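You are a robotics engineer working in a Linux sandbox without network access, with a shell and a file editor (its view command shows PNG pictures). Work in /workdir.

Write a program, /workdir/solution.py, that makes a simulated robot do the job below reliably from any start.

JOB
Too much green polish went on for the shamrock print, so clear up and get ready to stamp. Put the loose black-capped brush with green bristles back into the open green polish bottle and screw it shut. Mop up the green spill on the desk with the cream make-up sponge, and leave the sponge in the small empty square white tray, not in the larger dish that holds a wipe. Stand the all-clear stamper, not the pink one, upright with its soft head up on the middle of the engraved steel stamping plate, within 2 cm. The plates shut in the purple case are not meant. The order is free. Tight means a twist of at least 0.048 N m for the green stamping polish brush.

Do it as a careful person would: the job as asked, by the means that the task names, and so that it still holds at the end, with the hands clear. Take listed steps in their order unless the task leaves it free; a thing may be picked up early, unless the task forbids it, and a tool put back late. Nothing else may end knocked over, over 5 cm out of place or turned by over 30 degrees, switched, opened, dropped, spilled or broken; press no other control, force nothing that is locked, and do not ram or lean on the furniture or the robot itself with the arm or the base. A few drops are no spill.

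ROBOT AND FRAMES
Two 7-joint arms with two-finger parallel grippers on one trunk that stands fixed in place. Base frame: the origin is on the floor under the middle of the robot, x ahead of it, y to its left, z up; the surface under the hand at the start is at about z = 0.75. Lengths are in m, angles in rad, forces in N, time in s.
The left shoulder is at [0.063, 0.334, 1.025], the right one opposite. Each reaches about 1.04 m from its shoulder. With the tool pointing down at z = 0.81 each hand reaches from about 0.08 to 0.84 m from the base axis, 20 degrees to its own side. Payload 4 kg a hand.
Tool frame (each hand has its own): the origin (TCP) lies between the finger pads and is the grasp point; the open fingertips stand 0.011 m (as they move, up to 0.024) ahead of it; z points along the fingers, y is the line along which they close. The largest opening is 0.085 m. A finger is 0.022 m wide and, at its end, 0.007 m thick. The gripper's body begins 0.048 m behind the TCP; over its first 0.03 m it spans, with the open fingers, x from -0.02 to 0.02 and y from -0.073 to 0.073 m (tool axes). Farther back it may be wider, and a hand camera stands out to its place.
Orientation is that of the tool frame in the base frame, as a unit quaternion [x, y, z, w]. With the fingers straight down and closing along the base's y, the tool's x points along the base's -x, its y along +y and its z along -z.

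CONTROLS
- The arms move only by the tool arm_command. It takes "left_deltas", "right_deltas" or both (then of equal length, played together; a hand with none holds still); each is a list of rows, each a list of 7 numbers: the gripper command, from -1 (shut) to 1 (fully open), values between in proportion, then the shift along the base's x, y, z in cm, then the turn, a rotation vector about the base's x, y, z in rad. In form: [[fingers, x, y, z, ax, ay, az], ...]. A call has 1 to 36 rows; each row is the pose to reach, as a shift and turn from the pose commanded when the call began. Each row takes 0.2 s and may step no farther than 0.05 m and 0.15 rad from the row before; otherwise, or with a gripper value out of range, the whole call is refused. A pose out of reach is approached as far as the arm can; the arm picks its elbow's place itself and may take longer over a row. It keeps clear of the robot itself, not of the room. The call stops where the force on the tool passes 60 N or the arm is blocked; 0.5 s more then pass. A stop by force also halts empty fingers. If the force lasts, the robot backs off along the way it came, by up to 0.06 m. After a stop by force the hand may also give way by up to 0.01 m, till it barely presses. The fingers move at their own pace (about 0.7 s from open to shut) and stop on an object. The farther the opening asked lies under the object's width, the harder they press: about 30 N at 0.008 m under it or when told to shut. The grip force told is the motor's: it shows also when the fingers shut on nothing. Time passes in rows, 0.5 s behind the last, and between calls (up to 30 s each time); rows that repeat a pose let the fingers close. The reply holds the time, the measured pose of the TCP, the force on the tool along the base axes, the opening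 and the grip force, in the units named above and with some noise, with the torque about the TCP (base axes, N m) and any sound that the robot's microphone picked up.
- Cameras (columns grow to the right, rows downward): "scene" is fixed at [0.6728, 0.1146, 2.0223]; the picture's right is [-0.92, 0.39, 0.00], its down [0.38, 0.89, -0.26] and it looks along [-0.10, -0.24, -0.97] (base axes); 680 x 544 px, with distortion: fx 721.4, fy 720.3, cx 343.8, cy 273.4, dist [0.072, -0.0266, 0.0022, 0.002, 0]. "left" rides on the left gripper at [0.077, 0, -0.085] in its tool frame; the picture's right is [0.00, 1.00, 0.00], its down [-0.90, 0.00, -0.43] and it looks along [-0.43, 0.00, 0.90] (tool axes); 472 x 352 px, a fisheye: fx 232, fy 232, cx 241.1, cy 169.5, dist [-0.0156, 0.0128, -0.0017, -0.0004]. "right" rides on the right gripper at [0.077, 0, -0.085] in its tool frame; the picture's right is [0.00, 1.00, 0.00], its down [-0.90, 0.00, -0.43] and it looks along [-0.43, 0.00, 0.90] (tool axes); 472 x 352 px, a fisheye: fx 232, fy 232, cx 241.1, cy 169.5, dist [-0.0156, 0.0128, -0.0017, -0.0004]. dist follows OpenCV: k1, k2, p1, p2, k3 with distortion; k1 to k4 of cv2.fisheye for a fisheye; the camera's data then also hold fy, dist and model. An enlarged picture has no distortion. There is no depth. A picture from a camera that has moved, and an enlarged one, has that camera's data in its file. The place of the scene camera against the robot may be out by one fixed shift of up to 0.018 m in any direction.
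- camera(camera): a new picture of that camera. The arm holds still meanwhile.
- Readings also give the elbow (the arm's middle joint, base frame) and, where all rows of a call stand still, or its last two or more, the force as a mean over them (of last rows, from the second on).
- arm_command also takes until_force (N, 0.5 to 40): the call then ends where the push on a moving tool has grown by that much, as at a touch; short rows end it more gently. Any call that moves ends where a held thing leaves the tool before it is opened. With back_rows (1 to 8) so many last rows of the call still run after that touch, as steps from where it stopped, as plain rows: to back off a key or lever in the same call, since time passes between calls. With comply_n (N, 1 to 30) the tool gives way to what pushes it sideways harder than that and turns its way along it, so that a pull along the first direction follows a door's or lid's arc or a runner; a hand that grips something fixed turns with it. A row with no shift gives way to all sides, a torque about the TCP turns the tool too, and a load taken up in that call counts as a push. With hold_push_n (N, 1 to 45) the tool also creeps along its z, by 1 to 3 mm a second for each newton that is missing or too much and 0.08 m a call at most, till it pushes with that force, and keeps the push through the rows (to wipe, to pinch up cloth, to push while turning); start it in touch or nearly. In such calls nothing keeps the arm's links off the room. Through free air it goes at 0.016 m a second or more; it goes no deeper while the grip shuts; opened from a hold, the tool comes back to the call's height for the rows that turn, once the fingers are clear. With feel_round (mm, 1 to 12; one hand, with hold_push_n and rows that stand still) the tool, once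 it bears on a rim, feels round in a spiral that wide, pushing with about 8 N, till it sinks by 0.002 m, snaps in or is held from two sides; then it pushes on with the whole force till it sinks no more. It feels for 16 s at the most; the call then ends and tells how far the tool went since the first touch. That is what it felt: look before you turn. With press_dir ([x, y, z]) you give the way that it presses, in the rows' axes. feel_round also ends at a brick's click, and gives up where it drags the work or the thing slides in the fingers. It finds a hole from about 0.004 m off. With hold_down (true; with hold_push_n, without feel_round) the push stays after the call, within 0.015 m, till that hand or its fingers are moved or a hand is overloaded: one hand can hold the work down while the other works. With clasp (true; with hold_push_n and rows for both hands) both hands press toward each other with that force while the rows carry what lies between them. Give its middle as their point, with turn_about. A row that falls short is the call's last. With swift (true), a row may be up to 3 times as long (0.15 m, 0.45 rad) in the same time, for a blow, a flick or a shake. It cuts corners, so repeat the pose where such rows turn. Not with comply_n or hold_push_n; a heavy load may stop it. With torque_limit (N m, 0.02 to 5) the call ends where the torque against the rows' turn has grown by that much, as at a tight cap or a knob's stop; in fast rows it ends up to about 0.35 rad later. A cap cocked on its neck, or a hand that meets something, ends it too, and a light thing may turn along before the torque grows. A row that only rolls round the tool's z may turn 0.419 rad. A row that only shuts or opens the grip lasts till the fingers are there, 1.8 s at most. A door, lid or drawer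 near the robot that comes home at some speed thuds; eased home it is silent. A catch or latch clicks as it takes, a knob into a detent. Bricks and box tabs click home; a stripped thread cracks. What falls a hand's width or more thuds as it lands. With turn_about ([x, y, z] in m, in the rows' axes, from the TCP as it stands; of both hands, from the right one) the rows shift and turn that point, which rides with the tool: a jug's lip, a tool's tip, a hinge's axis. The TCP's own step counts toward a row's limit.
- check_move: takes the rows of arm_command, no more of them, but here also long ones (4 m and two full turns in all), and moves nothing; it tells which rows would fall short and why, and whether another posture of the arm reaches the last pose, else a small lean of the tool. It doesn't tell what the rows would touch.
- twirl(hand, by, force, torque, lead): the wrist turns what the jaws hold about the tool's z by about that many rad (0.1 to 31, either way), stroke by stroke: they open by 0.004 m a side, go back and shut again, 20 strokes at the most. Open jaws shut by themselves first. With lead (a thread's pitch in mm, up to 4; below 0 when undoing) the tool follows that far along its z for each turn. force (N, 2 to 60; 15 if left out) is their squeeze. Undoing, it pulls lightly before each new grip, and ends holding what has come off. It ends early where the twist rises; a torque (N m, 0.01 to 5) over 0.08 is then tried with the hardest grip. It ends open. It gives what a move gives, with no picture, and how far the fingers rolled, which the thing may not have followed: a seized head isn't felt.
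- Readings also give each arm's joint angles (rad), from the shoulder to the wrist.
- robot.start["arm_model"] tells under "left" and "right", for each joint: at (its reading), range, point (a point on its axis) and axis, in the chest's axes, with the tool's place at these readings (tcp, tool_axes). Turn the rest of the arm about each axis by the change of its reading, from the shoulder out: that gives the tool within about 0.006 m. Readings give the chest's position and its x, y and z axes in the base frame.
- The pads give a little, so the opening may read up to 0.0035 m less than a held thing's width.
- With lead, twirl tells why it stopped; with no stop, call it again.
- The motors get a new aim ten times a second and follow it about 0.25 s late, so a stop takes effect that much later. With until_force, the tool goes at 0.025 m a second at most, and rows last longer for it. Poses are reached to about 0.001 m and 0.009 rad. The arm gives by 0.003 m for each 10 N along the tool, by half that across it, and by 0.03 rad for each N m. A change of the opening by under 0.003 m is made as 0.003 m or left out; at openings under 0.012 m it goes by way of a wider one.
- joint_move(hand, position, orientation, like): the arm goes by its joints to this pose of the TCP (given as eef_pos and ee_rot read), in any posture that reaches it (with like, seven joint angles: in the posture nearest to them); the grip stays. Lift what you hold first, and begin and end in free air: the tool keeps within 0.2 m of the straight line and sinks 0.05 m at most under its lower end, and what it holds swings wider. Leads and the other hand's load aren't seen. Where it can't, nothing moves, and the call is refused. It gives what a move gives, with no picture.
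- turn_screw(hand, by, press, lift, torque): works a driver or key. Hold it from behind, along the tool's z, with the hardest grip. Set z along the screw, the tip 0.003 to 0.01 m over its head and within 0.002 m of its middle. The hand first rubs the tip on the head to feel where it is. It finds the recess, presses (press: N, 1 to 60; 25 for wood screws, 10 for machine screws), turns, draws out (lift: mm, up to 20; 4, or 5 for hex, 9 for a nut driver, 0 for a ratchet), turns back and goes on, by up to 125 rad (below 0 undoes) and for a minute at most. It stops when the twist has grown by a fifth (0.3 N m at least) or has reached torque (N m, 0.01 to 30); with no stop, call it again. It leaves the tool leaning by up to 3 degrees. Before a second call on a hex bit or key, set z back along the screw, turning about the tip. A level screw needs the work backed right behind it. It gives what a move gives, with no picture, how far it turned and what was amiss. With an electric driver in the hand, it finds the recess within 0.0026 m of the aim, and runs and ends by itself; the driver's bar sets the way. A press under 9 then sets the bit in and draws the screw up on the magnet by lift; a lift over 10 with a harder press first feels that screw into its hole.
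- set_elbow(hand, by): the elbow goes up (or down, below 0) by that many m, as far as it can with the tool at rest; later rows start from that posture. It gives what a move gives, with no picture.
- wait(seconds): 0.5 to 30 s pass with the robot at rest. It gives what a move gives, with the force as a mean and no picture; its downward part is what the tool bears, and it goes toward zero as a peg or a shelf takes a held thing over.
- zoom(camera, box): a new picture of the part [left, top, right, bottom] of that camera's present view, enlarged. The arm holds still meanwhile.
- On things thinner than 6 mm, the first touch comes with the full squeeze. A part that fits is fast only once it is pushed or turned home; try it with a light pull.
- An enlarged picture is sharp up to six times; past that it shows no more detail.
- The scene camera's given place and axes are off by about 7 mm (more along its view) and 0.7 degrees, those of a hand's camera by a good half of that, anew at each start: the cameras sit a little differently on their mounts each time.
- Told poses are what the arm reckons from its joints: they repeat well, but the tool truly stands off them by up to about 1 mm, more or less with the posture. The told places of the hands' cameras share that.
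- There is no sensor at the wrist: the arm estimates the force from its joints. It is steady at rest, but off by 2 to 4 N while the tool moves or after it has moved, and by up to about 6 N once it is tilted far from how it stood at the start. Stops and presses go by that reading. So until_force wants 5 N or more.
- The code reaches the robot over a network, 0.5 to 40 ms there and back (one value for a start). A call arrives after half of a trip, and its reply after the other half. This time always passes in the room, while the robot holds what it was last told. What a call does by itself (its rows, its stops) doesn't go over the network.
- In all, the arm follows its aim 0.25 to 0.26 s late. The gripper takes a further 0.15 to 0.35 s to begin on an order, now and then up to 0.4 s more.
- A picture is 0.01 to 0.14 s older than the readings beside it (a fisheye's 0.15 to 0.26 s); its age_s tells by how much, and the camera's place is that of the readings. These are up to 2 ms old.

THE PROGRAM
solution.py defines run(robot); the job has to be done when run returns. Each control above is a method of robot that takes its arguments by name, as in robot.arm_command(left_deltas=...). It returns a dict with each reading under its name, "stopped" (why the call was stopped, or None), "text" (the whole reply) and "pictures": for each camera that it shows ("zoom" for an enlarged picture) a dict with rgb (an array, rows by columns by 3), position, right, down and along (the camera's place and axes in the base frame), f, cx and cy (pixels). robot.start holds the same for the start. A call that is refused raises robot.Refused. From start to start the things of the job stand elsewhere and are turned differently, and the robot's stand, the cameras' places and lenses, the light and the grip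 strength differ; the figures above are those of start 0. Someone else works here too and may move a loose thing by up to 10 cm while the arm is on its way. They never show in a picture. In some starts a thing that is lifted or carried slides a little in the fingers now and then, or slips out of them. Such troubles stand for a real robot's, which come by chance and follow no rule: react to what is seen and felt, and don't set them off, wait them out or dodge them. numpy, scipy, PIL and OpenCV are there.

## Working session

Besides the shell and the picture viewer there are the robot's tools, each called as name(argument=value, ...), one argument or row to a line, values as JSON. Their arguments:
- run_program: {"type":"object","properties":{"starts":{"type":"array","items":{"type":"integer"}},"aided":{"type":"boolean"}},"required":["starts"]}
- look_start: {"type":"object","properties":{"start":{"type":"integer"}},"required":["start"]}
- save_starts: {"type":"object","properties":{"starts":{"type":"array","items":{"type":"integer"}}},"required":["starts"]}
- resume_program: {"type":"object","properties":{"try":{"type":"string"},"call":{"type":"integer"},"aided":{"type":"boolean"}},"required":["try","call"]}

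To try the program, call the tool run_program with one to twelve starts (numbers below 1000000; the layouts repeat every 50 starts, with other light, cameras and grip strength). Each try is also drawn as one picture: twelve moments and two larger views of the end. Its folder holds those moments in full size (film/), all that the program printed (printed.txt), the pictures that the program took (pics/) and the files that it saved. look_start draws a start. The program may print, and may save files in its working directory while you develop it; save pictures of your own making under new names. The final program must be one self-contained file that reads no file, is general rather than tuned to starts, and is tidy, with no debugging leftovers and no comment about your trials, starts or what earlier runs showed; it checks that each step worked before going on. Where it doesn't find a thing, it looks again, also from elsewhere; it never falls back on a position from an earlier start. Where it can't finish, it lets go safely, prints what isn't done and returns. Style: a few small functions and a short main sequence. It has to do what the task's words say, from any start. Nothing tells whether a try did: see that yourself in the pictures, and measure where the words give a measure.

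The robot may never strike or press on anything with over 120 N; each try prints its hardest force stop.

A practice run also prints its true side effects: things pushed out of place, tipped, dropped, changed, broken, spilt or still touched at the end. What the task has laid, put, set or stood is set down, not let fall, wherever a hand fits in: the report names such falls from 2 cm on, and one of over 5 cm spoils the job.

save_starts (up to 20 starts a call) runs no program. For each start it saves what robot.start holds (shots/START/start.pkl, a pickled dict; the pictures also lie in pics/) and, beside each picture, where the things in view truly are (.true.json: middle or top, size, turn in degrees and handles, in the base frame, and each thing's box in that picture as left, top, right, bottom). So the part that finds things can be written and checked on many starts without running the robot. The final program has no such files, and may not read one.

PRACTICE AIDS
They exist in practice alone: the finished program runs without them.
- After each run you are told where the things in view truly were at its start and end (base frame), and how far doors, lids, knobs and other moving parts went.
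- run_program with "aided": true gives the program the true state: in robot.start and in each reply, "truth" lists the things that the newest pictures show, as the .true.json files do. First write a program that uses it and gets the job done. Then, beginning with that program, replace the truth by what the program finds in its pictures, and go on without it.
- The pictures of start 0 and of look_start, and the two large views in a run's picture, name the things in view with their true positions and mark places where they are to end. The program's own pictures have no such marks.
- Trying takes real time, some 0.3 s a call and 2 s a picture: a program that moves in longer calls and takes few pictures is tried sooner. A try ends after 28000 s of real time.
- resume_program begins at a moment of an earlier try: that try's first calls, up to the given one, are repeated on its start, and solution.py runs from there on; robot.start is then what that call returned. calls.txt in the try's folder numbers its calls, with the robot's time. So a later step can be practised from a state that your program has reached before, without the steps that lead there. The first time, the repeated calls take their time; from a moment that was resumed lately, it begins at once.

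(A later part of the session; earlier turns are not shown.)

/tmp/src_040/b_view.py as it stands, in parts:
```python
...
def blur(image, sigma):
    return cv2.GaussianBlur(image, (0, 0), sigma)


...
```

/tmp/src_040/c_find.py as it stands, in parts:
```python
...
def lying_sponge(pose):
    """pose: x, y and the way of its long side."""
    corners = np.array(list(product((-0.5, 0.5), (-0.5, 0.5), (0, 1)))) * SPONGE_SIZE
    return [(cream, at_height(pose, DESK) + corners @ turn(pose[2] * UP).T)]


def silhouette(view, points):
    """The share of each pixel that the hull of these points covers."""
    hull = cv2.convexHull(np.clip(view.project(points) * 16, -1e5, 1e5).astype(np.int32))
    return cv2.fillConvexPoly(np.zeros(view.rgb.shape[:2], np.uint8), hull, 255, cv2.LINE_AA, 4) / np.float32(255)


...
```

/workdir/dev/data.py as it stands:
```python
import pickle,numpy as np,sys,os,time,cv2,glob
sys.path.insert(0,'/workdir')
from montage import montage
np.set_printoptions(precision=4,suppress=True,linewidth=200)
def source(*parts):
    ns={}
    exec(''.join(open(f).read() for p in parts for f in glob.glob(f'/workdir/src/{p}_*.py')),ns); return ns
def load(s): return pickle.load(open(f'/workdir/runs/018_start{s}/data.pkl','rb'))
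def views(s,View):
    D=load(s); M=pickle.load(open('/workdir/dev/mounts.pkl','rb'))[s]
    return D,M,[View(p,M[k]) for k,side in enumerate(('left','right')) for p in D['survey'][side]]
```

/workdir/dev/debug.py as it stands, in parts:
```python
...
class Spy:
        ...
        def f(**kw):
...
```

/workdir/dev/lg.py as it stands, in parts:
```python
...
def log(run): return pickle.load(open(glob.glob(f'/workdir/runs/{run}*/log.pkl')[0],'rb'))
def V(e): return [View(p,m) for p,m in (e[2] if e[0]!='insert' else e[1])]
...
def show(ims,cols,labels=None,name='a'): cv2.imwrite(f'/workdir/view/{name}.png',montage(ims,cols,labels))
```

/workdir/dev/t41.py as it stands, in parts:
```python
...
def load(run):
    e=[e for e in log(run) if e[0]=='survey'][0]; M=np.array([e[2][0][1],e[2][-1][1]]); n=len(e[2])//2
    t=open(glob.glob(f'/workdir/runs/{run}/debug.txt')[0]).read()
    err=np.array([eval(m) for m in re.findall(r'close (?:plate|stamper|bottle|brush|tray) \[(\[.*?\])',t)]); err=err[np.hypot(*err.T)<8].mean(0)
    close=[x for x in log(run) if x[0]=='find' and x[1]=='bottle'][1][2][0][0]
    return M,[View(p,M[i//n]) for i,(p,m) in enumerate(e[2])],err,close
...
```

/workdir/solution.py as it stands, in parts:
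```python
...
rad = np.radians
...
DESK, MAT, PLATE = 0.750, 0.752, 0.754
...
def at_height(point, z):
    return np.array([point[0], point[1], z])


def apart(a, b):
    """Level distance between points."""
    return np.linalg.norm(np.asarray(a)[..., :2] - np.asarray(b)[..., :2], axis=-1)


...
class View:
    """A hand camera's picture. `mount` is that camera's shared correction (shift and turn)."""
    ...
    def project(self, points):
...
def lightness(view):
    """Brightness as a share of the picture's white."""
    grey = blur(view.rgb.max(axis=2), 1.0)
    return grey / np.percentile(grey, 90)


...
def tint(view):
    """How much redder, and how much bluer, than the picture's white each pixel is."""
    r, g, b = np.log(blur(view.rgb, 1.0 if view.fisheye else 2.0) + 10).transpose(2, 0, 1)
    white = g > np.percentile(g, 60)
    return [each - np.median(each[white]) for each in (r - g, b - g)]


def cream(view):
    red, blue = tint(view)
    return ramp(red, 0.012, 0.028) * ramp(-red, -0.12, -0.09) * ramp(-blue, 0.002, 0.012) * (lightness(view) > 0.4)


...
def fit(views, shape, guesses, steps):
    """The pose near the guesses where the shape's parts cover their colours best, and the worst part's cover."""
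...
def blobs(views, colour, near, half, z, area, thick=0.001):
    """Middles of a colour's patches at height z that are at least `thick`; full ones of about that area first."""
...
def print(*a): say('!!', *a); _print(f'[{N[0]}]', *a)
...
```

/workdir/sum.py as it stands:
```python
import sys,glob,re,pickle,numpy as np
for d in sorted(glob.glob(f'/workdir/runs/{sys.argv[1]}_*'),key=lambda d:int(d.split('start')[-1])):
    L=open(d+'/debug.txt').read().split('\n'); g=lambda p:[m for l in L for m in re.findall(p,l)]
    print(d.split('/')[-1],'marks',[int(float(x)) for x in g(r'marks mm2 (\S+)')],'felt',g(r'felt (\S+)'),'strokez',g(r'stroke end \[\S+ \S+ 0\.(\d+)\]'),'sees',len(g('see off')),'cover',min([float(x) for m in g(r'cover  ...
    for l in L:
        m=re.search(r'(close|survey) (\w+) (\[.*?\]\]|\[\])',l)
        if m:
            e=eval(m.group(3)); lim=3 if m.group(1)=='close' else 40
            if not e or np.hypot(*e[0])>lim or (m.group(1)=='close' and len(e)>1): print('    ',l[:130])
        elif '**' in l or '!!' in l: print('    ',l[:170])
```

run_program(
  starts=[986,1038,1089,1100,1151,1202,1253,1305],
  aided=true,
)

```text
start 986: the program ran to its end; ended at 725 s after 366 calls; force stops 0; side effects: none; picture: runs/043_start986/film.png
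truly, at the start (base frame, m): stamping polish bottle middle [0.769, -0.118, 0.768], turned 48.0 degrees; make-up sponge middle [0.41, 0.19, 0.761]; bead tray middle [0.36, -0.379, 0.755], turned 177.0 degrees; nail stamper middle [0.561, -0.24, 0.777], turned 12.0 degrees; spring stamping plate middle [0.668, -0.067, 0.753], turned -128.0 degrees; remover pump lid middle [0.757, 0.24, 0.849], turned to 0.1 degrees (shut 0.0, open 150.0); lint-free wipe middle [0.645, 0.232, 0.755], its own corners [[0.609, 0.261, 0.755], [0.619, 0.202, 0.755], [0.68, 0.204, 0.755], [0.67, 0.263, 0.755]], 100% lying open; wipe dish middle [0.64, 0.235, 0.754], turned -86.0 degrees; scraper card middle [0.705, 0.098, 0.752], turned -12.0 degrees; remover pump bottle middle [0.761, 0.24, 0.8], turned -90.0 degrees; flowered table mat middle [0.655, -0.05, 0.751], turned -90.0 degrees; thirty second key middle [0.585, -0.535, 0.829], slid to -0.0 (shut 0.0, open 0.002); green stamping polish brush middle [0.661, -0.075, 0.762], turned 116.0 degrees; emery board middle [0.588, -0.46, 0.752], turned 0.0 degrees; small hand towel middle [0.613, 0.388, 0.753], its own corners [[0.513, 0.491, 0.753], [0.507, 0.294, 0.753], [0.706, 0.288, 0.753], [0.712, 0.485, 0.753]], 100% lying open; small glass cup middle [0.72, -0.325, 0.765], turned -90.0 degrees
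truly, at the end (base frame, m): stamping polish bottle middle [0.767, -0.12, 0.768], turned -174.0 degrees; make-up sponge middle [0.359, -0.378, 0.765]; bead tray middle [0.36, -0.379, 0.755], turned 177.0 degrees; nail stamper middle [0.667, -0.066, 0.779], turned 13.0 degrees; spring stamping plate middle [0.668, -0.067, 0.753], turned -128.0 degrees; thirty second key middle [0.585, -0.535, 0.829], slid to -0.0 (shut 0.0, open 0.002); sixty second key middle [0.585, -0.625, 0.829], slid to -0.0 (shut 0.0, open 0.002); nail curing lamp middle [0.61, -0.58, 0.789], turned -90.0 degrees; emery board middle [0.588, -0.46, 0.752], turned 0.0 degrees; small hand towel middle [0.613, 0.388, 0.753], its own corners [[0.513, 0.491, 0.753], [0.507, 0.294, 0.753], [0.706, 0.288, 0.753], [0.712, 0.485, 0.753]], 100% lying open; plate case lid middle [0.65, 0.57, 0.782], turned to -0.0 degrees (shut 0.0, open 110.0); gold stand practice nail middle [0.45, -0.67, 0.766], turned -90.0 degrees; purple stand practice nail middle [0.37, -0.67, 0.766], turned -90.0 degrees; love stamping plate middle [0.648, 0.568, 0.758], turned -89.0 degrees; plate case middle [0.648, 0.57, 0.765], turned -90.0 degrees; silver stand practice nail middle [0.45, -0.73, 0.766], turned -90.0 degrees
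truly, parts that move: remover pump lid turns from 0 (shut) to 150 (open) degrees: 0.1 at the start, 0.1 to 0.1 on the way, 0.1 at the end; thirty second key slides from 0 (shut) to 2 (open) mm: -0 at the start, -0 to -0 on the way, -0 at the end; sixty second key slides from 0 (shut) to 2 (open) mm: -0 at the start, -0 to -0 on the way, -0 at the end; plate case lid turns from 0 (shut) to 110 (open) degrees: -0 at the start, -0 to -0 on the way, -0 at the end; polish mixer switch slides from 0 (shut) to 9 (open) mm: 0 at the start, 0 to 0 on the way, 0 at the end; polish mixer cup slides from 0 (shut) to 3 (open) mm: -0 at the start, -0 to -0 on the way, -0 at the end

start 1038: the program ran to its end; ended at 838 s after 446 calls; force stops 0; side effects: none; picture: runs/043_start1038/film.png
truly, at the start (base frame, m): stamping polish bottle middle [0.649, 0.041, 0.768], turned -48.0 degrees; make-up sponge middle [0.46, 0.14, 0.761]; bead tray middle [0.429, -0.446, 0.755], turned -87.0 degrees; nail stamper middle [0.607, -0.289, 0.777], turned 37.0 degrees; spring stamping plate middle [0.718, -0.117, 0.753], turned -128.0 degrees; wipe dish middle [0.69, 0.185, 0.754], turned -86.0 degrees; lint-free wipe middle [0.695, 0.182, 0.755], its own corners [[0.659, 0.211, 0.755], [0.669, 0.152, 0.755], [0.73, 0.154, 0.755], [0.72, 0.213, 0.755]], 100% lying open; small glass cup middle [0.77, -0.375, 0.765], turned -90.0 degrees; emery board middle [0.638, -0.51, 0.752], turned 0.0 degrees; thirty second key middle [0.635, -0.585, 0.829], slid to -0.0 (shut 0.0, open 0.002); remover pump lid middle [0.807, 0.19, 0.849], turned to 0.1 degrees (shut 0.0, open 150.0); green stamping polish brush middle [0.711, -0.125, 0.762], turned 116.0 degrees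; flowered table mat middle [0.705, -0.1, 0.751], turned -90.0 degrees; small hand towel middle [0.663, 0.338, 0.753], its own corners [[0.563, 0.441, 0.753], [0.557, 0.244, 0.753], [0.756, 0.238, 0.753], [0.762, 0.435, 0.753]], 100% lying open; clean-up brush middle [0.815, -0.409, 0.754], turned -86.0 degrees; remover pump bottle middle [0.811, 0.19, 0.8], turned -90.0 degrees
truly, at the end (base frame, m): stamping polish bottle middle [0.656, 0.043, 0.768], turned 89.0 degrees; make-up sponge middle [0.428, -0.446, 0.765]; bead tray middle [0.429, -0.446, 0.755], turned -87.0 degrees; nail stamper middle [0.718, -0.117, 0.779], turned 36.0 degrees; spring stamping plate middle [0.718, -0.117, 0.753], turned -128.0 degrees; thirty second key middle [0.635, -0.585, 0.829], slid to -0.0 (shut 0.0, open 0.002); emery board middle [0.638, -0.51, 0.752], turned 0.0 degrees; sixty second key middle [0.635, -0.675, 0.829], slid to -0.0 (shut 0.0, open 0.002); nail curing lamp middle [0.66, -0.63, 0.789], turned -90.0 degrees; plate case lid middle [0.7, 0.52, 0.782], turned to -0.0 degrees (shut 0.0, open 110.0); purple stand practice nail middle [0.42, -0.72, 0.766], turned -90.0 degrees; love stamping plate middle [0.698, 0.518, 0.758], turned -89.0 degrees; plate case middle [0.698, 0.52, 0.765], turned -90.0 degrees; gold stand practice nail middle [0.5, -0.72, 0.766], turned -90.0 degrees; small hand towel middle [0.663, 0.338, 0.753], its own corners [[0.563, 0.441, 0.753], [0.557, 0.244, 0.753], [0.756, 0.238, 0.753], [0.762, 0.435, 0.753]], 100% lying open; blue stand practice nail middle [0.42, -0.78, 0.766], turned -90.0 degrees
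truly, parts that move: thirty second key slides from 0 (shut) to 2 (open) mm: -0 at the start, -0 to -0 on the way, -0 at the end; remover pump lid turns from 0 (shut) to 150 (open) degrees: 0.1 at the start, 0.1 to 0.1 on the way, 0.1 at the end; sixty second key slides from 0 (shut) to 2 (open) mm: -0 at the start, -0 to -0 on the way, -0 at the end; plate case lid turns from 0 (shut) to 110 (open) degrees: -0 at the start, -0 to -0 on the way, -0 at the end; polish mixer switch slides from 0 (shut) to 9 (open) mm: 0 at the start, 0 to 0 on the way, 0 at the end; polish mixer cup slides from 0 (shut) to 3 (open) mm: -0 at the start, -0 to -0 on the way, -0 at the end
[206] close_bottle: the held thing slipped out of the fingers

start 1089: the program ran to its end; ended at 719 s after 367 calls; force stops 0; side effects: none; picture: runs/043_start1089/film.png
truly, at the start (base frame, m): stamping polish bottle middle [0.777, -0.165, 0.768], turned 173.0 degrees; make-up sponge middle [0.46, 0.14, 0.761]; bead tray middle [0.483, -0.284, 0.755], turned -144.0 degrees; nail stamper middle [0.815, -0.062, 0.777], turned 13.0 degrees; spring stamping plate middle [0.718, -0.117, 0.753], turned -128.0 degrees; green stamping polish brush middle [0.711, -0.125, 0.762], turned 115.0 degrees; flowered table mat middle [0.705, -0.1, 0.751], turned -90.0 degrees; small glass cup middle [0.77, -0.375, 0.765], turned -90.0 degrees; emery board middle [0.638, -0.51, 0.752], turned 0.0 degrees; thirty second key middle [0.635, -0.585, 0.829], slid to -0.0 (shut 0.0, open 0.002); wipe dish middle [0.69, 0.185, 0.754], turned -86.0 degrees; lint-free wipe middle [0.695, 0.182, 0.755], its own corners [[0.659, 0.211, 0.755], [0.669, 0.152, 0.755], [0.73, 0.154, 0.755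], [0.72, 0.213, 0.755]], 100% lying open; small hand towel middle [0.663, 0.338, 0.753], its own corners [[0.563, 0.441, 0.753], [0.557, 0.244, 0.753], [0.756, 0.238, 0.753], [0.762, 0.435, 0.753]], 100% lying open; clean-up brush middle [0.815, -0.409, 0.754], turned -86.0 degrees; remover pump lid middle [0.807, 0.19, 0.849], turned to 0.1 degrees (shut 0.0, open 150.0)
truly, at the end (base frame, m): stamping polish bottle middle [0.778, -0.166, 0.768], turned -60.0 degrees; make-up sponge middle [0.484, -0.284, 0.765]; bead tray middle [0.483, -0.284, 0.755], turned -144.0 degrees; nail stamper middle [0.717, -0.118, 0.779], turned 13.0 degrees; spring stamping plate middle [0.718, -0.117, 0.753], turned -128.0 degrees; thirty second key middle [0.635, -0.585, 0.829], slid to -0.0 (shut 0.0, open 0.002); emery board middle [0.638, -0.51, 0.752], turned 0.0 degrees; sixty second key middle [0.635, -0.675, 0.829], slid to -0.0 (shut 0.0, open 0.002); nail curing lamp middle [0.66, -0.63, 0.789], turned -90.0 degrees; plate case lid middle [0.7, 0.52, 0.782], turned to -0.0 degrees (shut 0.0, open 110.0); purple stand practice nail middle [0.42, -0.72, 0.766], turned -90.0 degrees; love stamping plate middle [0.698, 0.518, 0.758], turned -89.0 degrees; plate case middle [0.698, 0.52, 0.765], turned -90.0 degrees; gold stand practice nail middle [0.5, -0.72, 0.766], turned -90.0 degrees; small hand towel middle [0.663, 0.338, 0.753], its own corners [[0.563, 0.441, 0.753], [0.557, 0.244, 0.753], [0.756, 0.238, 0.753], [0.762, 0.435, 0.753]], 100% lying open; winter stamping plate middle [0.7, 0.52, 0.755], turned -90.0 degrees
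truly, parts that move: thirty second key slides from 0 (shut) to 2 (open) mm: -0 at the start, -0 to -0 on the way, -0 at the end; remover pump lid turns from 0 (shut) to 150 (open) degrees: 0.1 at the start, 0.1 to 0.1 on the way, 0.1 at the end; plate case lid turns from 0 (shut) to 110 (open) degrees: -0 at the start, -0 to -0 on the way, -0 at the end; sixty second key slides from 0 (shut) to 2 (open) mm: -0 at the start, -0 to -0 on the way, -0 at the end; polish mixer switch slides from 0 (shut) to 9 (open) mm: 0 at the start, 0 to 0 on the way, 0 at the end; polish mixer cup slides from 0 (shut) to 3 (open) mm: -0 at the start, -0 to -0 on the way, -0 at the end

start 1100: the program ran to its end; ended at 729 s after 384 calls; force stops 0; side effects: none; picture: runs/043_start1100/film.png
truly, at the start (base frame, m): stamping polish bottle middle [0.778, -0.204, 0.768], turned 81.0 degrees; make-up sponge middle [0.41, 0.14, 0.761]; bead tray middle [0.444, -0.398, 0.755], turned -135.0 degrees; nail stamper middle [0.745, -0.282, 0.777], turned 9.0 degrees; spring stamping plate middle [0.668, -0.117, 0.753], turned -128.0 degrees; thirty second key middle [0.585, -0.585, 0.829], slid to -0.0 (shut 0.0, open 0.002); emery board middle [0.588, -0.51, 0.752], turned 0.0 degrees; nail curing lamp middle [0.61, -0.63, 0.789], turned -90.0 degrees; small glass cup middle [0.72, -0.375, 0.765], turned -90.0 degrees; sixty second key middle [0.585, -0.675, 0.829], slid to -0.0 (shut 0.0, open 0.002); remover pump lid middle [0.757, 0.19, 0.849], turned to 0.1 degrees (shut 0.0, open 150.0); lint-free wipe middle [0.645, 0.182, 0.755], its own corners [[0.609, 0.211, 0.755], [0.619, 0.152, 0.755], [0.68, 0.154, 0.755], [0.67, 0.213, 0.755]], 100%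 lying open; scraper card middle [0.705, 0.048, 0.752], turned -12.0 degrees; wipe dish middle [0.64, 0.185, 0.754], turned -86.0 degrees; clean-up brush middle [0.765, -0.409, 0.754], turned -86.0 degrees; flowered table mat middle [0.655, -0.1, 0.751], turned -90.0 degrees
truly, at the end (base frame, m): stamping polish bottle middle [0.779, -0.203, 0.768], turned -147.0 degrees; make-up sponge middle [0.443, -0.397, 0.765]; bead tray middle [0.444, -0.398, 0.755], turned -135.0 degrees; nail stamper middle [0.667, -0.116, 0.779], turned 9.0 degrees; spring stamping plate middle [0.668, -0.116, 0.753], turned -128.0 degrees; thirty second key middle [0.585, -0.585, 0.829], slid to -0.0 (shut 0.0, open 0.002); emery board middle [0.588, -0.51, 0.752], turned 0.0 degrees; sixty second key middle [0.585, -0.675, 0.829], slid to -0.0 (shut 0.0, open 0.002); plate case lid middle [0.65, 0.52, 0.782], turned to -0.0 degrees (shut 0.0, open 110.0); nail curing lamp middle [0.61, -0.63, 0.789], turned -90.0 degrees; love stamping plate middle [0.648, 0.518, 0.758], turned -89.0 degrees; plate case middle [0.648, 0.52, 0.765], turned -90.0 degrees; small hand towel middle [0.613, 0.338, 0.753], its own corners [[0.513, 0.441, 0.753], [0.507, 0.244, 0.753], [0.706, 0.238, 0.753], [0.712, 0.435, 0.753]], 100% lying open; gold stand practice nail middle [0.45, -0.72, 0.766], turned -90.0 degrees; purple stand practice nail middle [0.37, -0.72, 0.766], turned -90.0 degrees; small glass cup middle [0.72, -0.375, 0.765], turned -90.0 degrees
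truly, parts that move: thirty second key slides from 0 (shut) to 2 (open) mm: -0 at the start, -0 to -0 on the way, -0 at the end; sixty second key slides from 0 (shut) to 2 (open) mm: -0 at the start, -0 to -0 on the way, -0 at the end; remover pump lid turns from 0 (shut) to 150 (open) degrees: 0.1 at the start, 0.1 to 0.1 on the way, 0.1 at the end; polish mixer switch slides from 0 (shut) to 9 (open) mm: 0 at the start, 0 to 0 on the way, 0 at the end; plate case lid turns from 0 (shut) to 110 (open) degrees: -0 at the start, -0 to -0 on the way, -0 at the end; polish mixer cup slides from 0 (shut) to 3 (open) mm: -0 at the start, -0 to -0 on the way, -0 at the end

start 1151: the program ran to its end; ended at 1494 s after 887 calls; force stops 0; side effects: none; picture: runs/043_start1151/film.png
truly, at the start (base frame, m): stamping polish bottle middle [0.687, -0.229, 0.768], turned 2.0 degrees; make-up sponge middle [0.51, 0.19, 0.761]; bead tray middle [0.463, -0.366, 0.755], turned 77.0 degrees; nail stamper middle [0.678, -0.059, 0.777], turned -160.0 degrees; spring stamping plate middle [0.768, -0.067, 0.753], turned -128.0 degrees; wipe dish middle [0.74, 0.235, 0.754], turned -86.0 degrees; lint-free wipe middle [0.745, 0.232, 0.755], its own corners [[0.709, 0.261, 0.755], [0.719, 0.202, 0.755], [0.78, 0.204, 0.755], [0.77, 0.263, 0.755]], 100% lying open; scraper card middle [0.805, 0.098, 0.752], turned -12.0 degrees; remover pump lid middle [0.857, 0.24, 0.849], turned to 0.1 degrees (shut 0.0, open 150.0); flowered table mat middle [0.755, -0.05, 0.751], turned -90.0 degrees; small hand towel middle [0.713, 0.388, 0.753], its own corners [[0.613, 0.491, 0.753], [0.607, 0.294, 0.753], [0.806, 0.288, 0.753], [0.812, 0.485, 0.753]], 100%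 lying open; green stamping polish brush middle [0.761, -0.075, 0.762], turned 116.0 degrees; emery board middle [0.688, -0.46, 0.752], turned 0.0 degrees; remover pump bottle middle [0.861, 0.24, 0.8], turned -90.0 degrees; thirty second key middle [0.685, -0.535, 0.829], slid to -0.0 (shut 0.0, open 0.002); small glass cup middle [0.82, -0.325, 0.765], turned -90.0 degrees
truly, at the end (base frame, m): stamping polish bottle middle [0.698, -0.229, 0.768], turned 131.0 degrees; make-up sponge middle [0.51, 0.19, 0.761]; bead tray middle [0.463, -0.366, 0.755], turned 77.0 degrees; nail stamper middle [0.768, -0.067, 0.779], turned -159.0 degrees; spring stamping plate middle [0.768, -0.067, 0.753], turned -128.0 degrees; thirty second key middle [0.685, -0.535, 0.829], slid to -0.0 (shut 0.0, open 0.002); purple stand practice nail middle [0.47, -0.67, 0.766], turned -90.0 degrees; sixty second key middle [0.685, -0.625, 0.829], slid to -0.0 (shut 0.0, open 0.002); gold stand practice nail middle [0.55, -0.67, 0.766], turned -90.0 degrees; emery board middle [0.688, -0.46, 0.752], turned 0.0 degrees; nail curing lamp middle [0.71, -0.58, 0.789], turned -90.0 degrees; blue stand practice nail middle [0.47, -0.73, 0.766], turned -90.0 degrees; small hand towel middle [0.713, 0.388, 0.753], its own corners [[0.613, 0.491, 0.753], [0.607, 0.294, 0.753], [0.806, 0.288, 0.753], [0.812, 0.485, 0.753]], 100% lying open; silver stand practice nail middle [0.55, -0.73, 0.766], turned -90.0 degrees; plate case lid middle [0.75, 0.57, 0.782], turned to -0.0 degrees (shut 0.0, open 110.0); love stamping plate middle [0.748, 0.568, 0.758], turned -89.0 degrees
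truly, parts that move: remover pump lid turns from 0 (shut) to 150 (open) degrees: 0.1 at the start, 0.1 to 0.1 on the way, 0.1 at the end; thirty second key slides from 0 (shut) to 2 (open) mm: -0 at the start, -0 to -0 on the way, -0 at the end; plate case lid turns from 0 (shut) to 110 (open) degrees: -0 at the start, -0 to -0 on the way, -0 at the end; sixty second key slides from 0 (shut) to 2 (open) mm: -0 at the start, -0 to -0 on the way, -0 at the end; polish mixer switch slides from 0 (shut) to 9 (open) mm: 0 at the start, 0 to 0 on the way, 0 at the end; polish mixer cup slides from 0 (shut) to 3 (open) mm: -0 at the start, -0 to -0 on the way, -0 at the end
[170] mop_spill: the sponge can't be found
[248] mop_spill: the sponge can't be found
[326] mop_spill: the sponge can't be found
[404] mop_spill: the sponge can't be found
[635] mop_spill: the sponge can't be found
[713] mop_spill: the sponge can't be found
[795] mop_spill: the sponge can't be found
[873] mop_spill: the sponge can't be found
[887] Not done: mopping up and leaving the sponge in the tray (the sponge can't be found).

start 1202: the program ran to its end; ended at 661 s after 336 calls; force stops 0; side effects: none; picture: runs/043_start1202/film.png
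truly, at the start (base frame, m): stamping polish bottle middle [0.66, -0.298, 0.768], turned 64.0 degrees; make-up sponge middle [0.51, 0.14, 0.761]; bead tray middle [0.433, -0.259, 0.755], turned -166.0 degrees; nail stamper middle [0.627, -0.203, 0.777], turned -70.0 degrees; spring stamping plate middle [0.768, -0.117, 0.753], turned -128.0 degrees; wipe dish middle [0.74, 0.185, 0.754], turned -86.0 degrees; lint-free wipe middle [0.745, 0.182, 0.755], its own corners [[0.709, 0.211, 0.755], [0.719, 0.152, 0.755], [0.78, 0.154, 0.755], [0.77, 0.213, 0.755]], 100% lying open; emery board middle [0.688, -0.51, 0.752], turned 0.0 degrees; thirty second key middle [0.685, -0.585, 0.829], slid to -0.0 (shut 0.0, open 0.002); small hand towel middle [0.713, 0.338, 0.753], its own corners [[0.613, 0.441, 0.753], [0.607, 0.244, 0.753], [0.806, 0.238, 0.753], [0.812, 0.435, 0.753]], 100% lying open; remover pump lid middle [0.857, 0.19, 0.849], turned to 0.1 degrees (shut 0.0, open 150.0); small glass cup middle [0.82, -0.375, 0.765], turned -90.0 degrees; scraper card middle [0.805, 0.048, 0.752], turned -12.0 degrees; nail curing lamp middle [0.71, -0.63, 0.789], turned -90.0 degrees; remover pump bottle middle [0.861, 0.19, 0.8], turned -90.0 degrees; green stamping polish brush middle [0.761, -0.125, 0.762], turned 116.0 degrees
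truly, at the end (base frame, m): stamping polish bottle middle [0.668, -0.298, 0.768], turned -157.0 degrees; make-up sponge middle [0.434, -0.26, 0.765]; bead tray middle [0.433, -0.259, 0.755], turned -166.0 degrees; nail stamper middle [0.768, -0.117, 0.779], turned -70.0 degrees; spring stamping plate middle [0.768, -0.117, 0.753], turned -128.0 degrees; thirty second key middle [0.685, -0.585, 0.829], slid to -0.0 (shut 0.0, open 0.002); green stamping polish brush middle [0.668, -0.298, 0.78], turned 179.0 degrees; emery board middle [0.688, -0.51, 0.752], turned 0.0 degrees; purple stand practice nail middle [0.47, -0.72, 0.766], turned -90.0 degrees; sixty second key middle [0.685, -0.675, 0.829], slid to -0.0 (shut 0.0, open 0.002); gold stand practice nail middle [0.55, -0.72, 0.766], turned -90.0 degrees; nail curing lamp middle [0.71, -0.63, 0.789], turned -90.0 degrees; plate case lid middle [0.75, 0.52, 0.782], turned to -0.0 degrees (shut 0.0, open 110.0); small hand towel middle [0.713, 0.338, 0.753], its own corners [[0.613, 0.441, 0.753], [0.607, 0.244, 0.753], [0.806, 0.238, 0.753], [0.812, 0.435, 0.753]], 100% lying open; love stamping plate middle [0.748, 0.518, 0.758], turned -89.0 degrees; plate case middle [0.748, 0.52, 0.765], turned -90.0 degrees
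truly, parts that move: thirty second key slides from 0 (shut) to 2 (open) mm: -0 at the start, -0 to -0 on the way, -0 at the end; remover pump lid turns from 0 (shut) to 150 (open) degrees: 0.1 at the start, 0.1 to 0.1 on the way, 0.1 at the end; sixty second key slides from 0 (shut) to 2 (open) mm: -0 at the start, -0 to -0 on the way, -0 at the end; plate case lid turns from 0 (shut) to 110 (open) degrees: -0 at the start, -0 to -0 on the way, -0 at the end; polish mixer switch slides from 0 (shut) to 9 (open) mm: 0 at the start, 0 to 0 on the way, 0 at the end; polish mixer cup slides from 0 (shut) to 3 (open) mm: -0 at the start, -0 to -0 on the way, -0 at the end

start 1253: the program ran to its end; ended at 681 s after 351 calls; force stops 0; side effects: none; picture: runs/043_start1253/film.png
truly, at the start (base frame, m): stamping polish bottle middle [0.656, -0.233, 0.768], turned 18.0 degrees; make-up sponge middle [0.41, 0.14, 0.761]; bead tray middle [0.424, -0.131, 0.755], turned 17.0 degrees; nail stamper middle [0.529, -0.089, 0.777], turned -18.0 degrees; spring stamping plate middle [0.668, -0.117, 0.753], turned -128.0 degrees; lint-free wipe middle [0.645, 0.182, 0.755], its own corners [[0.609, 0.211, 0.755], [0.619, 0.152, 0.755], [0.68, 0.154, 0.755], [0.67, 0.213, 0.755]], 100% lying open; wipe dish middle [0.64, 0.185, 0.754], turned -86.0 degrees; remover pump lid middle [0.757, 0.19, 0.849], turned to 0.1 degrees (shut 0.0, open 150.0); scraper card middle [0.705, 0.048, 0.752], turned -12.0 degrees; remover pump bottle middle [0.761, 0.19, 0.8], turned -90.0 degrees; green stamping polish brush middle [0.661, -0.125, 0.762], turned 116.0 degrees; flowered table mat middle [0.655, -0.1, 0.751], turned -90.0 degrees; small hand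 towel middle [0.612, 0.338, 0.753], its own corners [[0.513, 0.442, 0.753], [0.507, 0.244, 0.753], [0.706, 0.238, 0.753], [0.712, 0.435, 0.753]], 100% lying open; small glass cup middle [0.72, -0.375, 0.765], turned -90.0 degrees; lint roller middle [0.822, 0.23, 0.776], turned -90.0 degrees; emery board middle [0.588, -0.51, 0.752], turned 0.0 degrees
truly, at the end (base frame, m): stamping polish bottle middle [0.669, -0.229, 0.768], turned 146.0 degrees; make-up sponge middle [0.426, -0.131, 0.765]; bead tray middle [0.424, -0.131, 0.755], turned 17.0 degrees; nail stamper middle [0.673, -0.111, 0.779], turned -18.0 degrees; spring stamping plate middle [0.674, -0.109, 0.753], turned -127.0 degrees; thirty second key middle [0.585, -0.585, 0.829], slid to -0.0 (shut 0.0, open 0.002); emery board middle [0.588, -0.51, 0.752], turned 0.0 degrees; sixty second key middle [0.585, -0.675, 0.829], slid to -0.0 (shut 0.0, open 0.002); plate case lid middle [0.65, 0.52, 0.782], turned to -0.0 degrees (shut 0.0, open 110.0); nail curing lamp middle [0.61, -0.63, 0.789], turned -90.0 degrees; love stamping plate middle [0.648, 0.518, 0.758], turned -88.0 degrees; plate case middle [0.648, 0.52, 0.765], turned -90.0 degrees; small hand towel middle [0.612, 0.338, 0.753], its own corners [[0.513, 0.442, 0.753], [0.507, 0.244, 0.753], [0.706, 0.238, 0.753], [0.712, 0.435, 0.753]], 100% lying open; gold stand practice nail middle [0.45, -0.72, 0.766], turned -90.0 degrees; purple stand practice nail middle [0.37, -0.72, 0.766], turned -90.0 degrees; small glass cup middle [0.72, -0.375, 0.765], turned -90.0 degrees
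truly, parts that move: remover pump lid turns from 0 (shut) to 150 (open) degrees: 0.1 at the start, 0.1 to 0.1 on the way, 0.1 at the end; thirty second key slides from 0 (shut) to 2 (open) mm: -0 at the start, -0 to -0 on the way, -0 at the end; plate case lid turns from 0 (shut) to 110 (open) degrees: -0 at the start, -0 to -0 on the way, -0 at the end; polish mixer switch slides from 0 (shut) to 9 (open) mm: 0 at the start, 0 to 0 on the way, 0 at the end; sixty second key slides from 0 (shut) to 2 (open) mm: -0 at the start, -0 to -0 on the way, -0 at the end; polish mixer cup slides from 0 (shut) to 3 (open) mm: -0 at the start, -0 to -0 on the way, -0 at the end

start 1305: the program ran to its end; ended at 811 s after 433 calls; force stops 0; side effects: none; picture: runs/043_start1305/film.png
truly, at the start (base frame, m): stamping polish bottle middle [0.769, -0.28, 0.768], turned -164.0 degrees; make-up sponge middle [0.46, 0.09, 0.761]; bead tray middle [0.331, -0.244, 0.755], turned 48.0 degrees; nail stamper middle [0.819, -0.086, 0.777], turned -122.0 degrees; spring stamping plate middle [0.718, -0.167, 0.753], turned -128.0 degrees; wipe dish middle [0.69, 0.135, 0.754], turned -86.0 degrees; lint-free wipe middle [0.695, 0.132, 0.755], its own corners [[0.659, 0.161, 0.755], [0.669, 0.102, 0.755], [0.73, 0.104, 0.755], [0.72, 0.163, 0.755]], 100% lying open; small hand towel middle [0.663, 0.288, 0.753], its own corners [[0.563, 0.391, 0.753], [0.557, 0.194, 0.753], [0.756, 0.188, 0.753], [0.762, 0.385, 0.753]], 100% lying open; remover pump lid middle [0.807, 0.14, 0.849], turned to 0.1 degrees (shut 0.0, open 150.0); emery board middle [0.638, -0.56, 0.752], turned 0.0 degrees; thirty second key middle [0.635, -0.635, 0.829], slid to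 -0.0 (shut 0.0, open 0.002); remover pump bottle middle [0.811, 0.14, 0.8], turned -90.0 degrees; small glass cup middle [0.77, -0.425, 0.765], turned -90.0 degrees; scraper card middle [0.755, -0.002, 0.752], turned -12.0 degrees; green stamping polish brush middle [0.711, -0.175, 0.762], turned 115.0 degrees; flowered table mat middle [0.705, -0.15, 0.751], turned -90.0 degrees
truly, at the end (base frame, m): stamping polish bottle middle [0.767, -0.285, 0.768], turned -42.0 degrees; make-up sponge middle [0.332, -0.244, 0.765]; bead tray middle [0.331, -0.244, 0.755], turned 48.0 degrees; nail stamper middle [0.717, -0.168, 0.779], turned -128.0 degrees; spring stamping plate middle [0.718, -0.167, 0.753], turned -128.0 degrees; thirty second key middle [0.635, -0.635, 0.829], slid to -0.0 (shut 0.0, open 0.002); emery board middle [0.638, -0.56, 0.752], turned 0.0 degrees; plate case lid middle [0.7, 0.47, 0.782], turned to -0.0 degrees (shut 0.0, open 110.0); love stamping plate middle [0.698, 0.468, 0.758], turned -89.0 degrees; plate case middle [0.698, 0.47, 0.765], turned -90.0 degrees; sixty second key middle [0.635, -0.725, 0.829], slid to -0.0 (shut 0.0, open 0.002); nail curing lamp middle [0.66, -0.68, 0.789], turned -90.0 degrees; small hand towel middle [0.663, 0.288, 0.753], its own corners [[0.563, 0.391, 0.753], [0.557, 0.194, 0.753], [0.756, 0.188, 0.753], [0.762, 0.385, 0.753]], 100% lying open; purple stand practice nail middle [0.42, -0.77, 0.766], turned -90.0 degrees; gold stand practice nail middle [0.5, -0.77, 0.766], turned -90.0 degrees; small glass cup middle [0.77, -0.425, 0.765], turned -90.0 degrees
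truly, parts that move: remover pump lid turns from 0 (shut) to 150 (open) degrees: 0.1 at the start, 0.1 to 0.1 on the way, 0.1 at the end; thirty second key slides from 0 (shut) to 2 (open) mm: -0 at the start, -0 to -0 on the way, -0 at the end; sixty second key slides from 0 (shut) to 2 (open) mm: -0 at the start, -0 to -0 on the way, -0 at the end; plate case lid turns from 0 (shut) to 110 (open) degrees: -0 at the start, -0 to -0 on the way, -0 at the end; polish mixer switch slides from 0 (shut) to 9 (open) mm: 0 at the start, 0 to 0 on the way, 0 at the end; polish mixer cup slides from 0 (shut) to 3 (open) mm: -0 at the start, -0 to -0 on the way, -0 at the end
```

```bash
cd /workdir; python sum.py 043 | cut -c1-200 | awk '/^0/{n=0} n++<8'
```

```text
043_start986 marks [1641, 198, 0, 0] felt ['55.4', '53.7', '51.6', '51.8'] strokez ['8091', '8105', '8097', '8088'] sees 2 cover 0.72 takes sp0 br0 br55 bo5 bo0 bo0 bo0 bo5 st0 grip ['26.9']
     [92] ** posture [-0.4 -0.  -0.3  2.3  0.   0.9  0. ] [0.0469, -0.3299, 1.4452]
043_start1038 marks [1626, 253, 25, 0, 0] felt ['56.2', '54.3', '52.7', '52.4'] strokez ['8106', '8096', '8106'] sees 2 cover 0.44 takes sp0 br0 br55 br15 br55 bo0 bo0 bo0 st0 grip ['26.9']
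     [206] ** joint_move stopped (right hand): the held thing left the tool; the commanded pose is now the measured one ['heard: thud'] [0.6551, -0.088, 0.8692]
     [206] !! close_bottle: the held thing slipped out of the fingers
     [227] close brush []  0.0s
043_start1089 marks [1725, 420, 54, 0, 0] felt ['55.3', '53.3', '51.7', '51.5'] strokez ['8105', '8102', '8115'] sees 2 cover 0.76 takes sp0 br0 br55 bo5 bo0 bo0 bo0 bo5 st20 grip ['39.9']
     [68] close stamper [[0.0, -3.3]]  0.2s
     [72] close stamper [[-0.5, -3.3]]  0.2s
     [81] close bottle [[-0.1, -3.1]]  5.6s
     [172] close bottle [[0.8, -2.9]]  5.3s
     [326] close stamper [[1.5, -2.8]]  0.2s
     [345] close stamper [[0.8, -2.9]]  0.1s
     [353] close sponge [[-1.4, -2.7]]  0.6s
043_start1100 marks [1664, 168, 32, 0, 0] felt ['55.6', '54.2', '52.4', '52.2'] strokez ['8108', '8102', '8121'] sees 3 cover 0.69 takes sp0 br0 br55 bo5 bo0 bo0 bo0 bo5 st0 grip ['33.5']
     [99] survey sponge [[-175.2, -516.4], [-1.3, -2.0], [599.8, -32.3]]  6.6s
     [101] ** posture [-0.5 -0.4 -0.1  2.5 -0.1  1.   0.2] [-0.0769, -0.2559, 1.4159]
     [103] ** posture [-0.5 -0.2 -0.2  2.4 -0.   0.9  0.1] [-0.0029, -0.3001, 1.4399]
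     [104] close sponge []  0.1s
043_start1151 marks [] felt ['55.7', '54.0', '52.3', '52.1'] strokez ['8081', '8109', '8098', '8128'] sees 2 cover 0.68 takes br10 br55 bo0 bo0 bo0 st10 grip ['43.9']
     [104] close sponge []  1.1s
     [106] ** posture [-0.8 -0.2 -0.2  2.4 -0.   0.9  0.1] [0.008, -0.2859, 1.4399]
     [108] ** posture [-0.8  0.  -0.2  2.2  0.   0.9  0. ] [0.063, -0.34, 1.445]
     [109] close sponge []  0.1s
     [110] ** posture [-0.8  0.  -0.2  2.2  0.   0.9  0. ] [0.0621, -0.3399, 1.445]
     [164] close sponge []  0.8s
     [166] ** posture [-1.1 -0.2 -0.5  2.4 -0.1  0.9  0.2] [0.0229, -0.263, 1.439]
043_start1202 marks [1672, 290, 0, 0] felt ['55.2', '53.5', '51.8', '51.4'] strokez ['811', '8091', '8088'] sees 2 cover 0.81 takes sp0 br5 br55 bo0 bo0 bo0 st5 grip ['33.0']
043_start1253 marks [1700, 374, 42, 11, 0, 0] felt ['56.5', '54.9', '53.2', '52.9'] strokez ['8125', '8116', '8133'] sees 2 cover 0.75 takes sp0 br0 br55 bo0 bo0 bo0 st0 grip ['39.5']
     [213] ** TRUTH bottle moved [0.656, -0.233, 0.768] -> [0.663, -0.226, 0.768] tilt 0
     [213] ** TRUTH plate moved [0.668, -0.117, 0.753] -> [0.673, -0.11, 0.753] tilt 0
043_start1305 marks [1630, 274, 28, 0, 0] felt ['55.7', '53.8', '52.0', '52.1'] strokez ['8084', '8107', '8091', '8117'] sees 2 cover 0.69 takes sp0 br0 br55 bo0 bo0 bo0 bo0 bo0 st15 grip ['42.5']
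     [71] ** TRUTH stamper moved [0.819, -0.086, 0.777] -> [0.783, -0.058, 0.777] tilt 0
     [72] close stamper []  0.1s
     [151] ** posture [-0.5 -0.1 -0.7  2.3 -0.1  0.9  0.2] [0.0232, -0.317, 1.4441]
```

```bash
cd /workdir && cat dev/lg.py | head -30; cat > dev/t50.py <<'E'
import sys,pickle,numpy as np,cv2
sys.path.insert(0,'/workdir')
from solution import *
import builtins; print=builtins.print
L=pickle.load(open('/workdir/runs/043_start1151/log.pkl','rb'))
es=[e for e in L if e[0]=='find' and e[1]=='sponge' and apart(e[3],[0.51,0.19])<0.03]
rows=[]
for e in es[:2]:
    vs=[View(p,m) for p,m in e[2]]; row=[]
    for v in vs:
        red,blue=tint(v); c=v.project(np.array([0.51,0.19,0.772])).astype(int)
        sl=(slice(c[1]-12,c[1]+12),slice(c[0]-12,c[0]+12))
        print(e[-1],v.rgb.shape,'red',np.percentile(red[sl],[10,50,90]).round(3),'blue',np.percentile(blue[sl],[10,50,90]).round(3),v.rgb[sl].mean((0,1)),lightness(v)[sl].mean())
        row+=[cv2.resize(v.rgb.astype(np.uint8),(300,300)),cv2.resize(np.dstack([cream(v)*255]*3).astype(np.uint8),(300,300))]
    rows.append(np.hstack(row))
    p=blobs(vs,cream,e[3],e[4],DESK+0.016,1.3e-3,thick=0.011); print(p)
    if p: print(fit(vs,lying_sponge,[at_height(p[0],w) for w in rad(np.arange(0,180,20))],[0.003,0.003,0.15]))
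cv2.imwrite('/workdir/view/sp1151.png',np.vstack(rows)[...,::-1])
E
python dev/t50.py
```

```text
from data import *
import warnings; warnings.simplefilter('ignore')
G=source('a','b','c'); globals().update(G)
def log(run): return pickle.load(open(glob.glob(f'/workdir/runs/{run}*/log.pkl')[0],'rb'))
def V(e): return [View(p,m) for p,m in (e[2] if e[0]!='insert' else e[1])]
def draw(v,shape,pose,c=(0,0,255),half=110,gamma=1.0,size=310):
    im=(255*(v.rgb/255)**gamma).astype(np.uint8)[...,::-1].copy()
    for col,p in shape(pose):
        uv=v.project(p); cv2.polylines(im,[cv2.convexHull((uv*16).astype(np.int32))],True,c,1,cv2.LINE_AA,4)
    m=np.concatenate([v.project(p) for _,p in shape(pose)]).mean(0)
    return cv2.resize(cv2.getRectSubPix(im,(2*half,2*half),tuple(m)),(size,size))
def show(ims,cols,labels=None,name='a'): cv2.imwrite(f'/workdir/view/{name}.png',montage(ims,cols,labels))
104 (472, 472, 3) red [0.031 0.032 0.033] blue [-0.024 -0.022 -0.02 ] [225.0799 220.533  222.0451] 0.88884175
104 (472, 472, 3) red [0.017 0.018 0.019] blue [0.006 0.008 0.01 ] [248.1354 243.4635 245.5625] 0.97312534
[array([0.5122, 0.1898, 0.766 ])]
(array([0.5122, 0.1902, 1.91  ]), np.float32(0.046145704))
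164 (472, 472, 3) red [0.03  0.031 0.032] blue [-0.019 -0.016 -0.015] [233.9306 229.2865 230.8976] 0.91803193
164 (472, 472, 3) red [0.017 0.018 0.019] blue [0.005 0.007 0.009] [242.651  238.1094 239.8889] 0.95165104
[array([0.5124, 0.1909, 0.766 ])]
(array([0.5123, 0.1912, 1.9115]), np.float32(0.049245097))
```

View /workdir/view/sp1151.png

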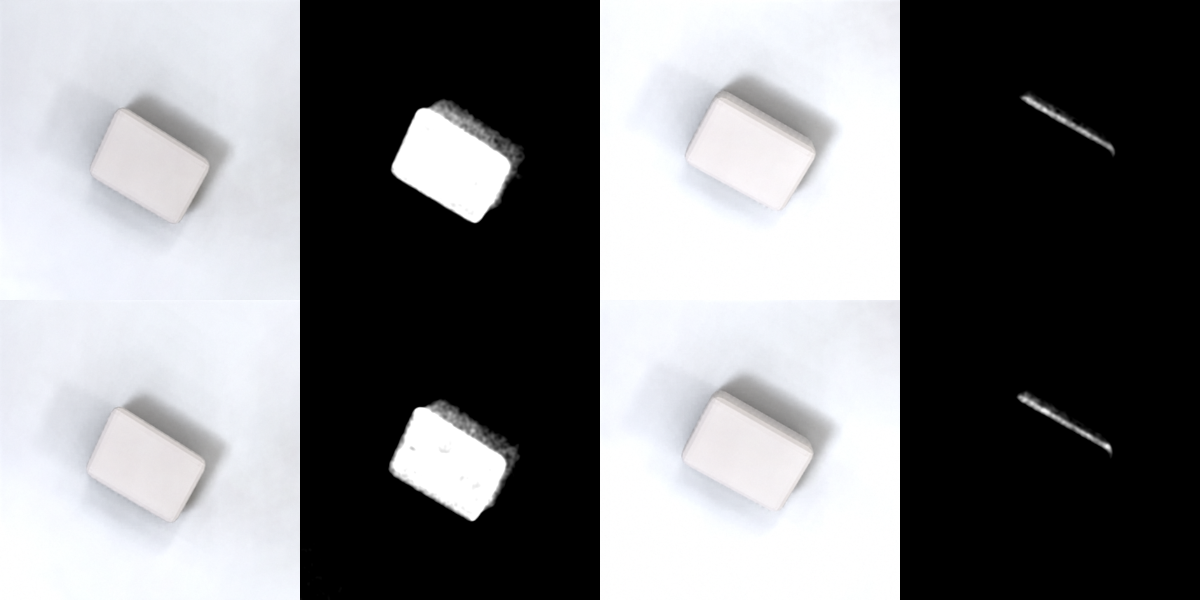

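```bash
cd /workdir && cat > dev/t51.py <<'E'
from lg import *
import pickle
from multiprocessing import Pool
def one(f):
    L=pickle.load(open(f,'rb')); out=[]
    for e in L:
        if e[0]=='find' and e[1]=='sponge' and 'sponge' in e[6] and apart(e[3],e[6]['sponge']['centre'])<0.03: out.append((f.split('/')[-2],e))
        if e[0]=='mop': out.append((f.split('/')[-2],e))
    return out[:40]
fs=sorted(glob.glob('/workdir/runs/03[3589]*/log.pkl')+glob.glob('/workdir/runs/04[03]*/log.pkl'))
with Pool(4) as p: E=sum(p.map(one,fs),[])
pickle.dump(E,open('/tmp/sponge.pkl','wb'))
import collections; R=collections.defaultdict(list)
for r,e in E:
    for v in V(e): R[r].append((v.rgb.max(2)>=253).mean())
print(len(E),{r[4:]:round(max(v),2) for r,v in R.items()})
E
cd dev && python t51.py
```

```text
394 {'start15': np.float64(0.0), 'start28': np.float64(0.0), 'start4': np.float64(0.21), 'start6': np.float64(0.02), 'start7': np.float64(0.0), 'start10': np.float64(0.0), 'start11': np.float64(0.69), 'start12': np.float64(0.0), 'start13': np.float64(0.07), 'start14': np.float64(0.02), 'start37': np.float64(0.12), 'start9': np.float64(0.0), 'start66': np.float64(0.59), 'start117': np.float64(0.0), 'start168': np.float64(0.0), 'start219': np.float64(0.0), 'start270': np.float64(0.0), 'start321': np.float64(0.0), 'start372': np.float64(0.66), 'start424': np.float64(0.0), 'start475': np.float64(0.14), 'start526': np.float64(0.0), 'start577': np.float64(0.83), 'start629': np.float64(0.0), 'start680': np.float64(0.55), 'start731': np.float64(0.0), 'start782': np.float64(0.31), 'start833': np.float64(0.02), 'start884': np.float64(0.06), 'start935': np.float64(0.05), 'start1038': np.float64(0.01), 'start1089': np.float64(0.83), 'start1100': np.float64(0.0), 'start1151': np.float64(0.9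), 'start1202': np.float64(0.04), 'start1253': np.float64(0.01), 'start1305': np.float64(0.01), 'start986': np.float64(0.0)}
```

```bash
cd /workdir && cat > dev/t52.py <<'E'
from lg import *
E=pickle.load(open('/tmp/sponge.pkl','rb'))
def tint2(view):
    rgb = blur(view.rgb, 1.0 if view.fisheye else 2.0)
    r, g, b = np.log(rgb + 10).transpose(2, 0, 1)
    valid = rgb.max(axis=2) < max(252, np.percentile(rgb.max(axis=2), 5))
    white = valid & (g >= np.percentile(g[valid], 60))
    return [(each - np.median(each[white])) * (rgb[..., 2] < 252) for each in (r - g, b - g)]
rows=[]
for r,e in E:
    if e[0]!='find': continue
    T=e[6]['sponge']
    for v in V(e):
        top=lying_sponge(np.r_[T['centre'][:2],rad(T['yaw'])])[0][1][1::2]+[0,0,T['centre'][2]-0.761]
        c=top.mean(0); m=silhouette(v,c+0.4*(top-c))>0.9
        if m.sum()<50: continue
        a=[np.median(x[m]) for x in tint(v)]; b=[np.median(x[m]) for x in tint2(v)]
        rows.append((r,e[-1],(v.rgb.max(2)>=253).mean(),np.median(v.rgb[m],0),a,b,v,T['centre'][2]))
rows.sort(key=lambda x:-x[2])
for x in rows[:22]: print(x[0][4:],x[1],'clip %.2f'%x[2],x[3],np.round(x[4],3),np.round(x[5],3),x[7])
A=np.array([x[4]+x[5] for x in rows]); print(len(rows),np.percentile(A,[0,2,10,50,90,100],axis=0).round(3))
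show([cv2.resize(x[6].rgb.astype(np.uint8)[...,::-1],(200,200)) for x in rows[:18]],6,[x[0][9:]+' '+str(x[1]) for x in rows[:18]])
E
cd dev && python t52.py
```

```text
Traceback (most recent call last):
  File "/workdir/dev/t52.py", line 14, in <module>
    top=lying_sponge(np.r_[T['centre'][:2],rad(T['yaw'])])[0][1][1::2]+[0,0,T['centre'][2]-0.761]
                                               ~^^^^^^^
KeyError: 'yaw'
```

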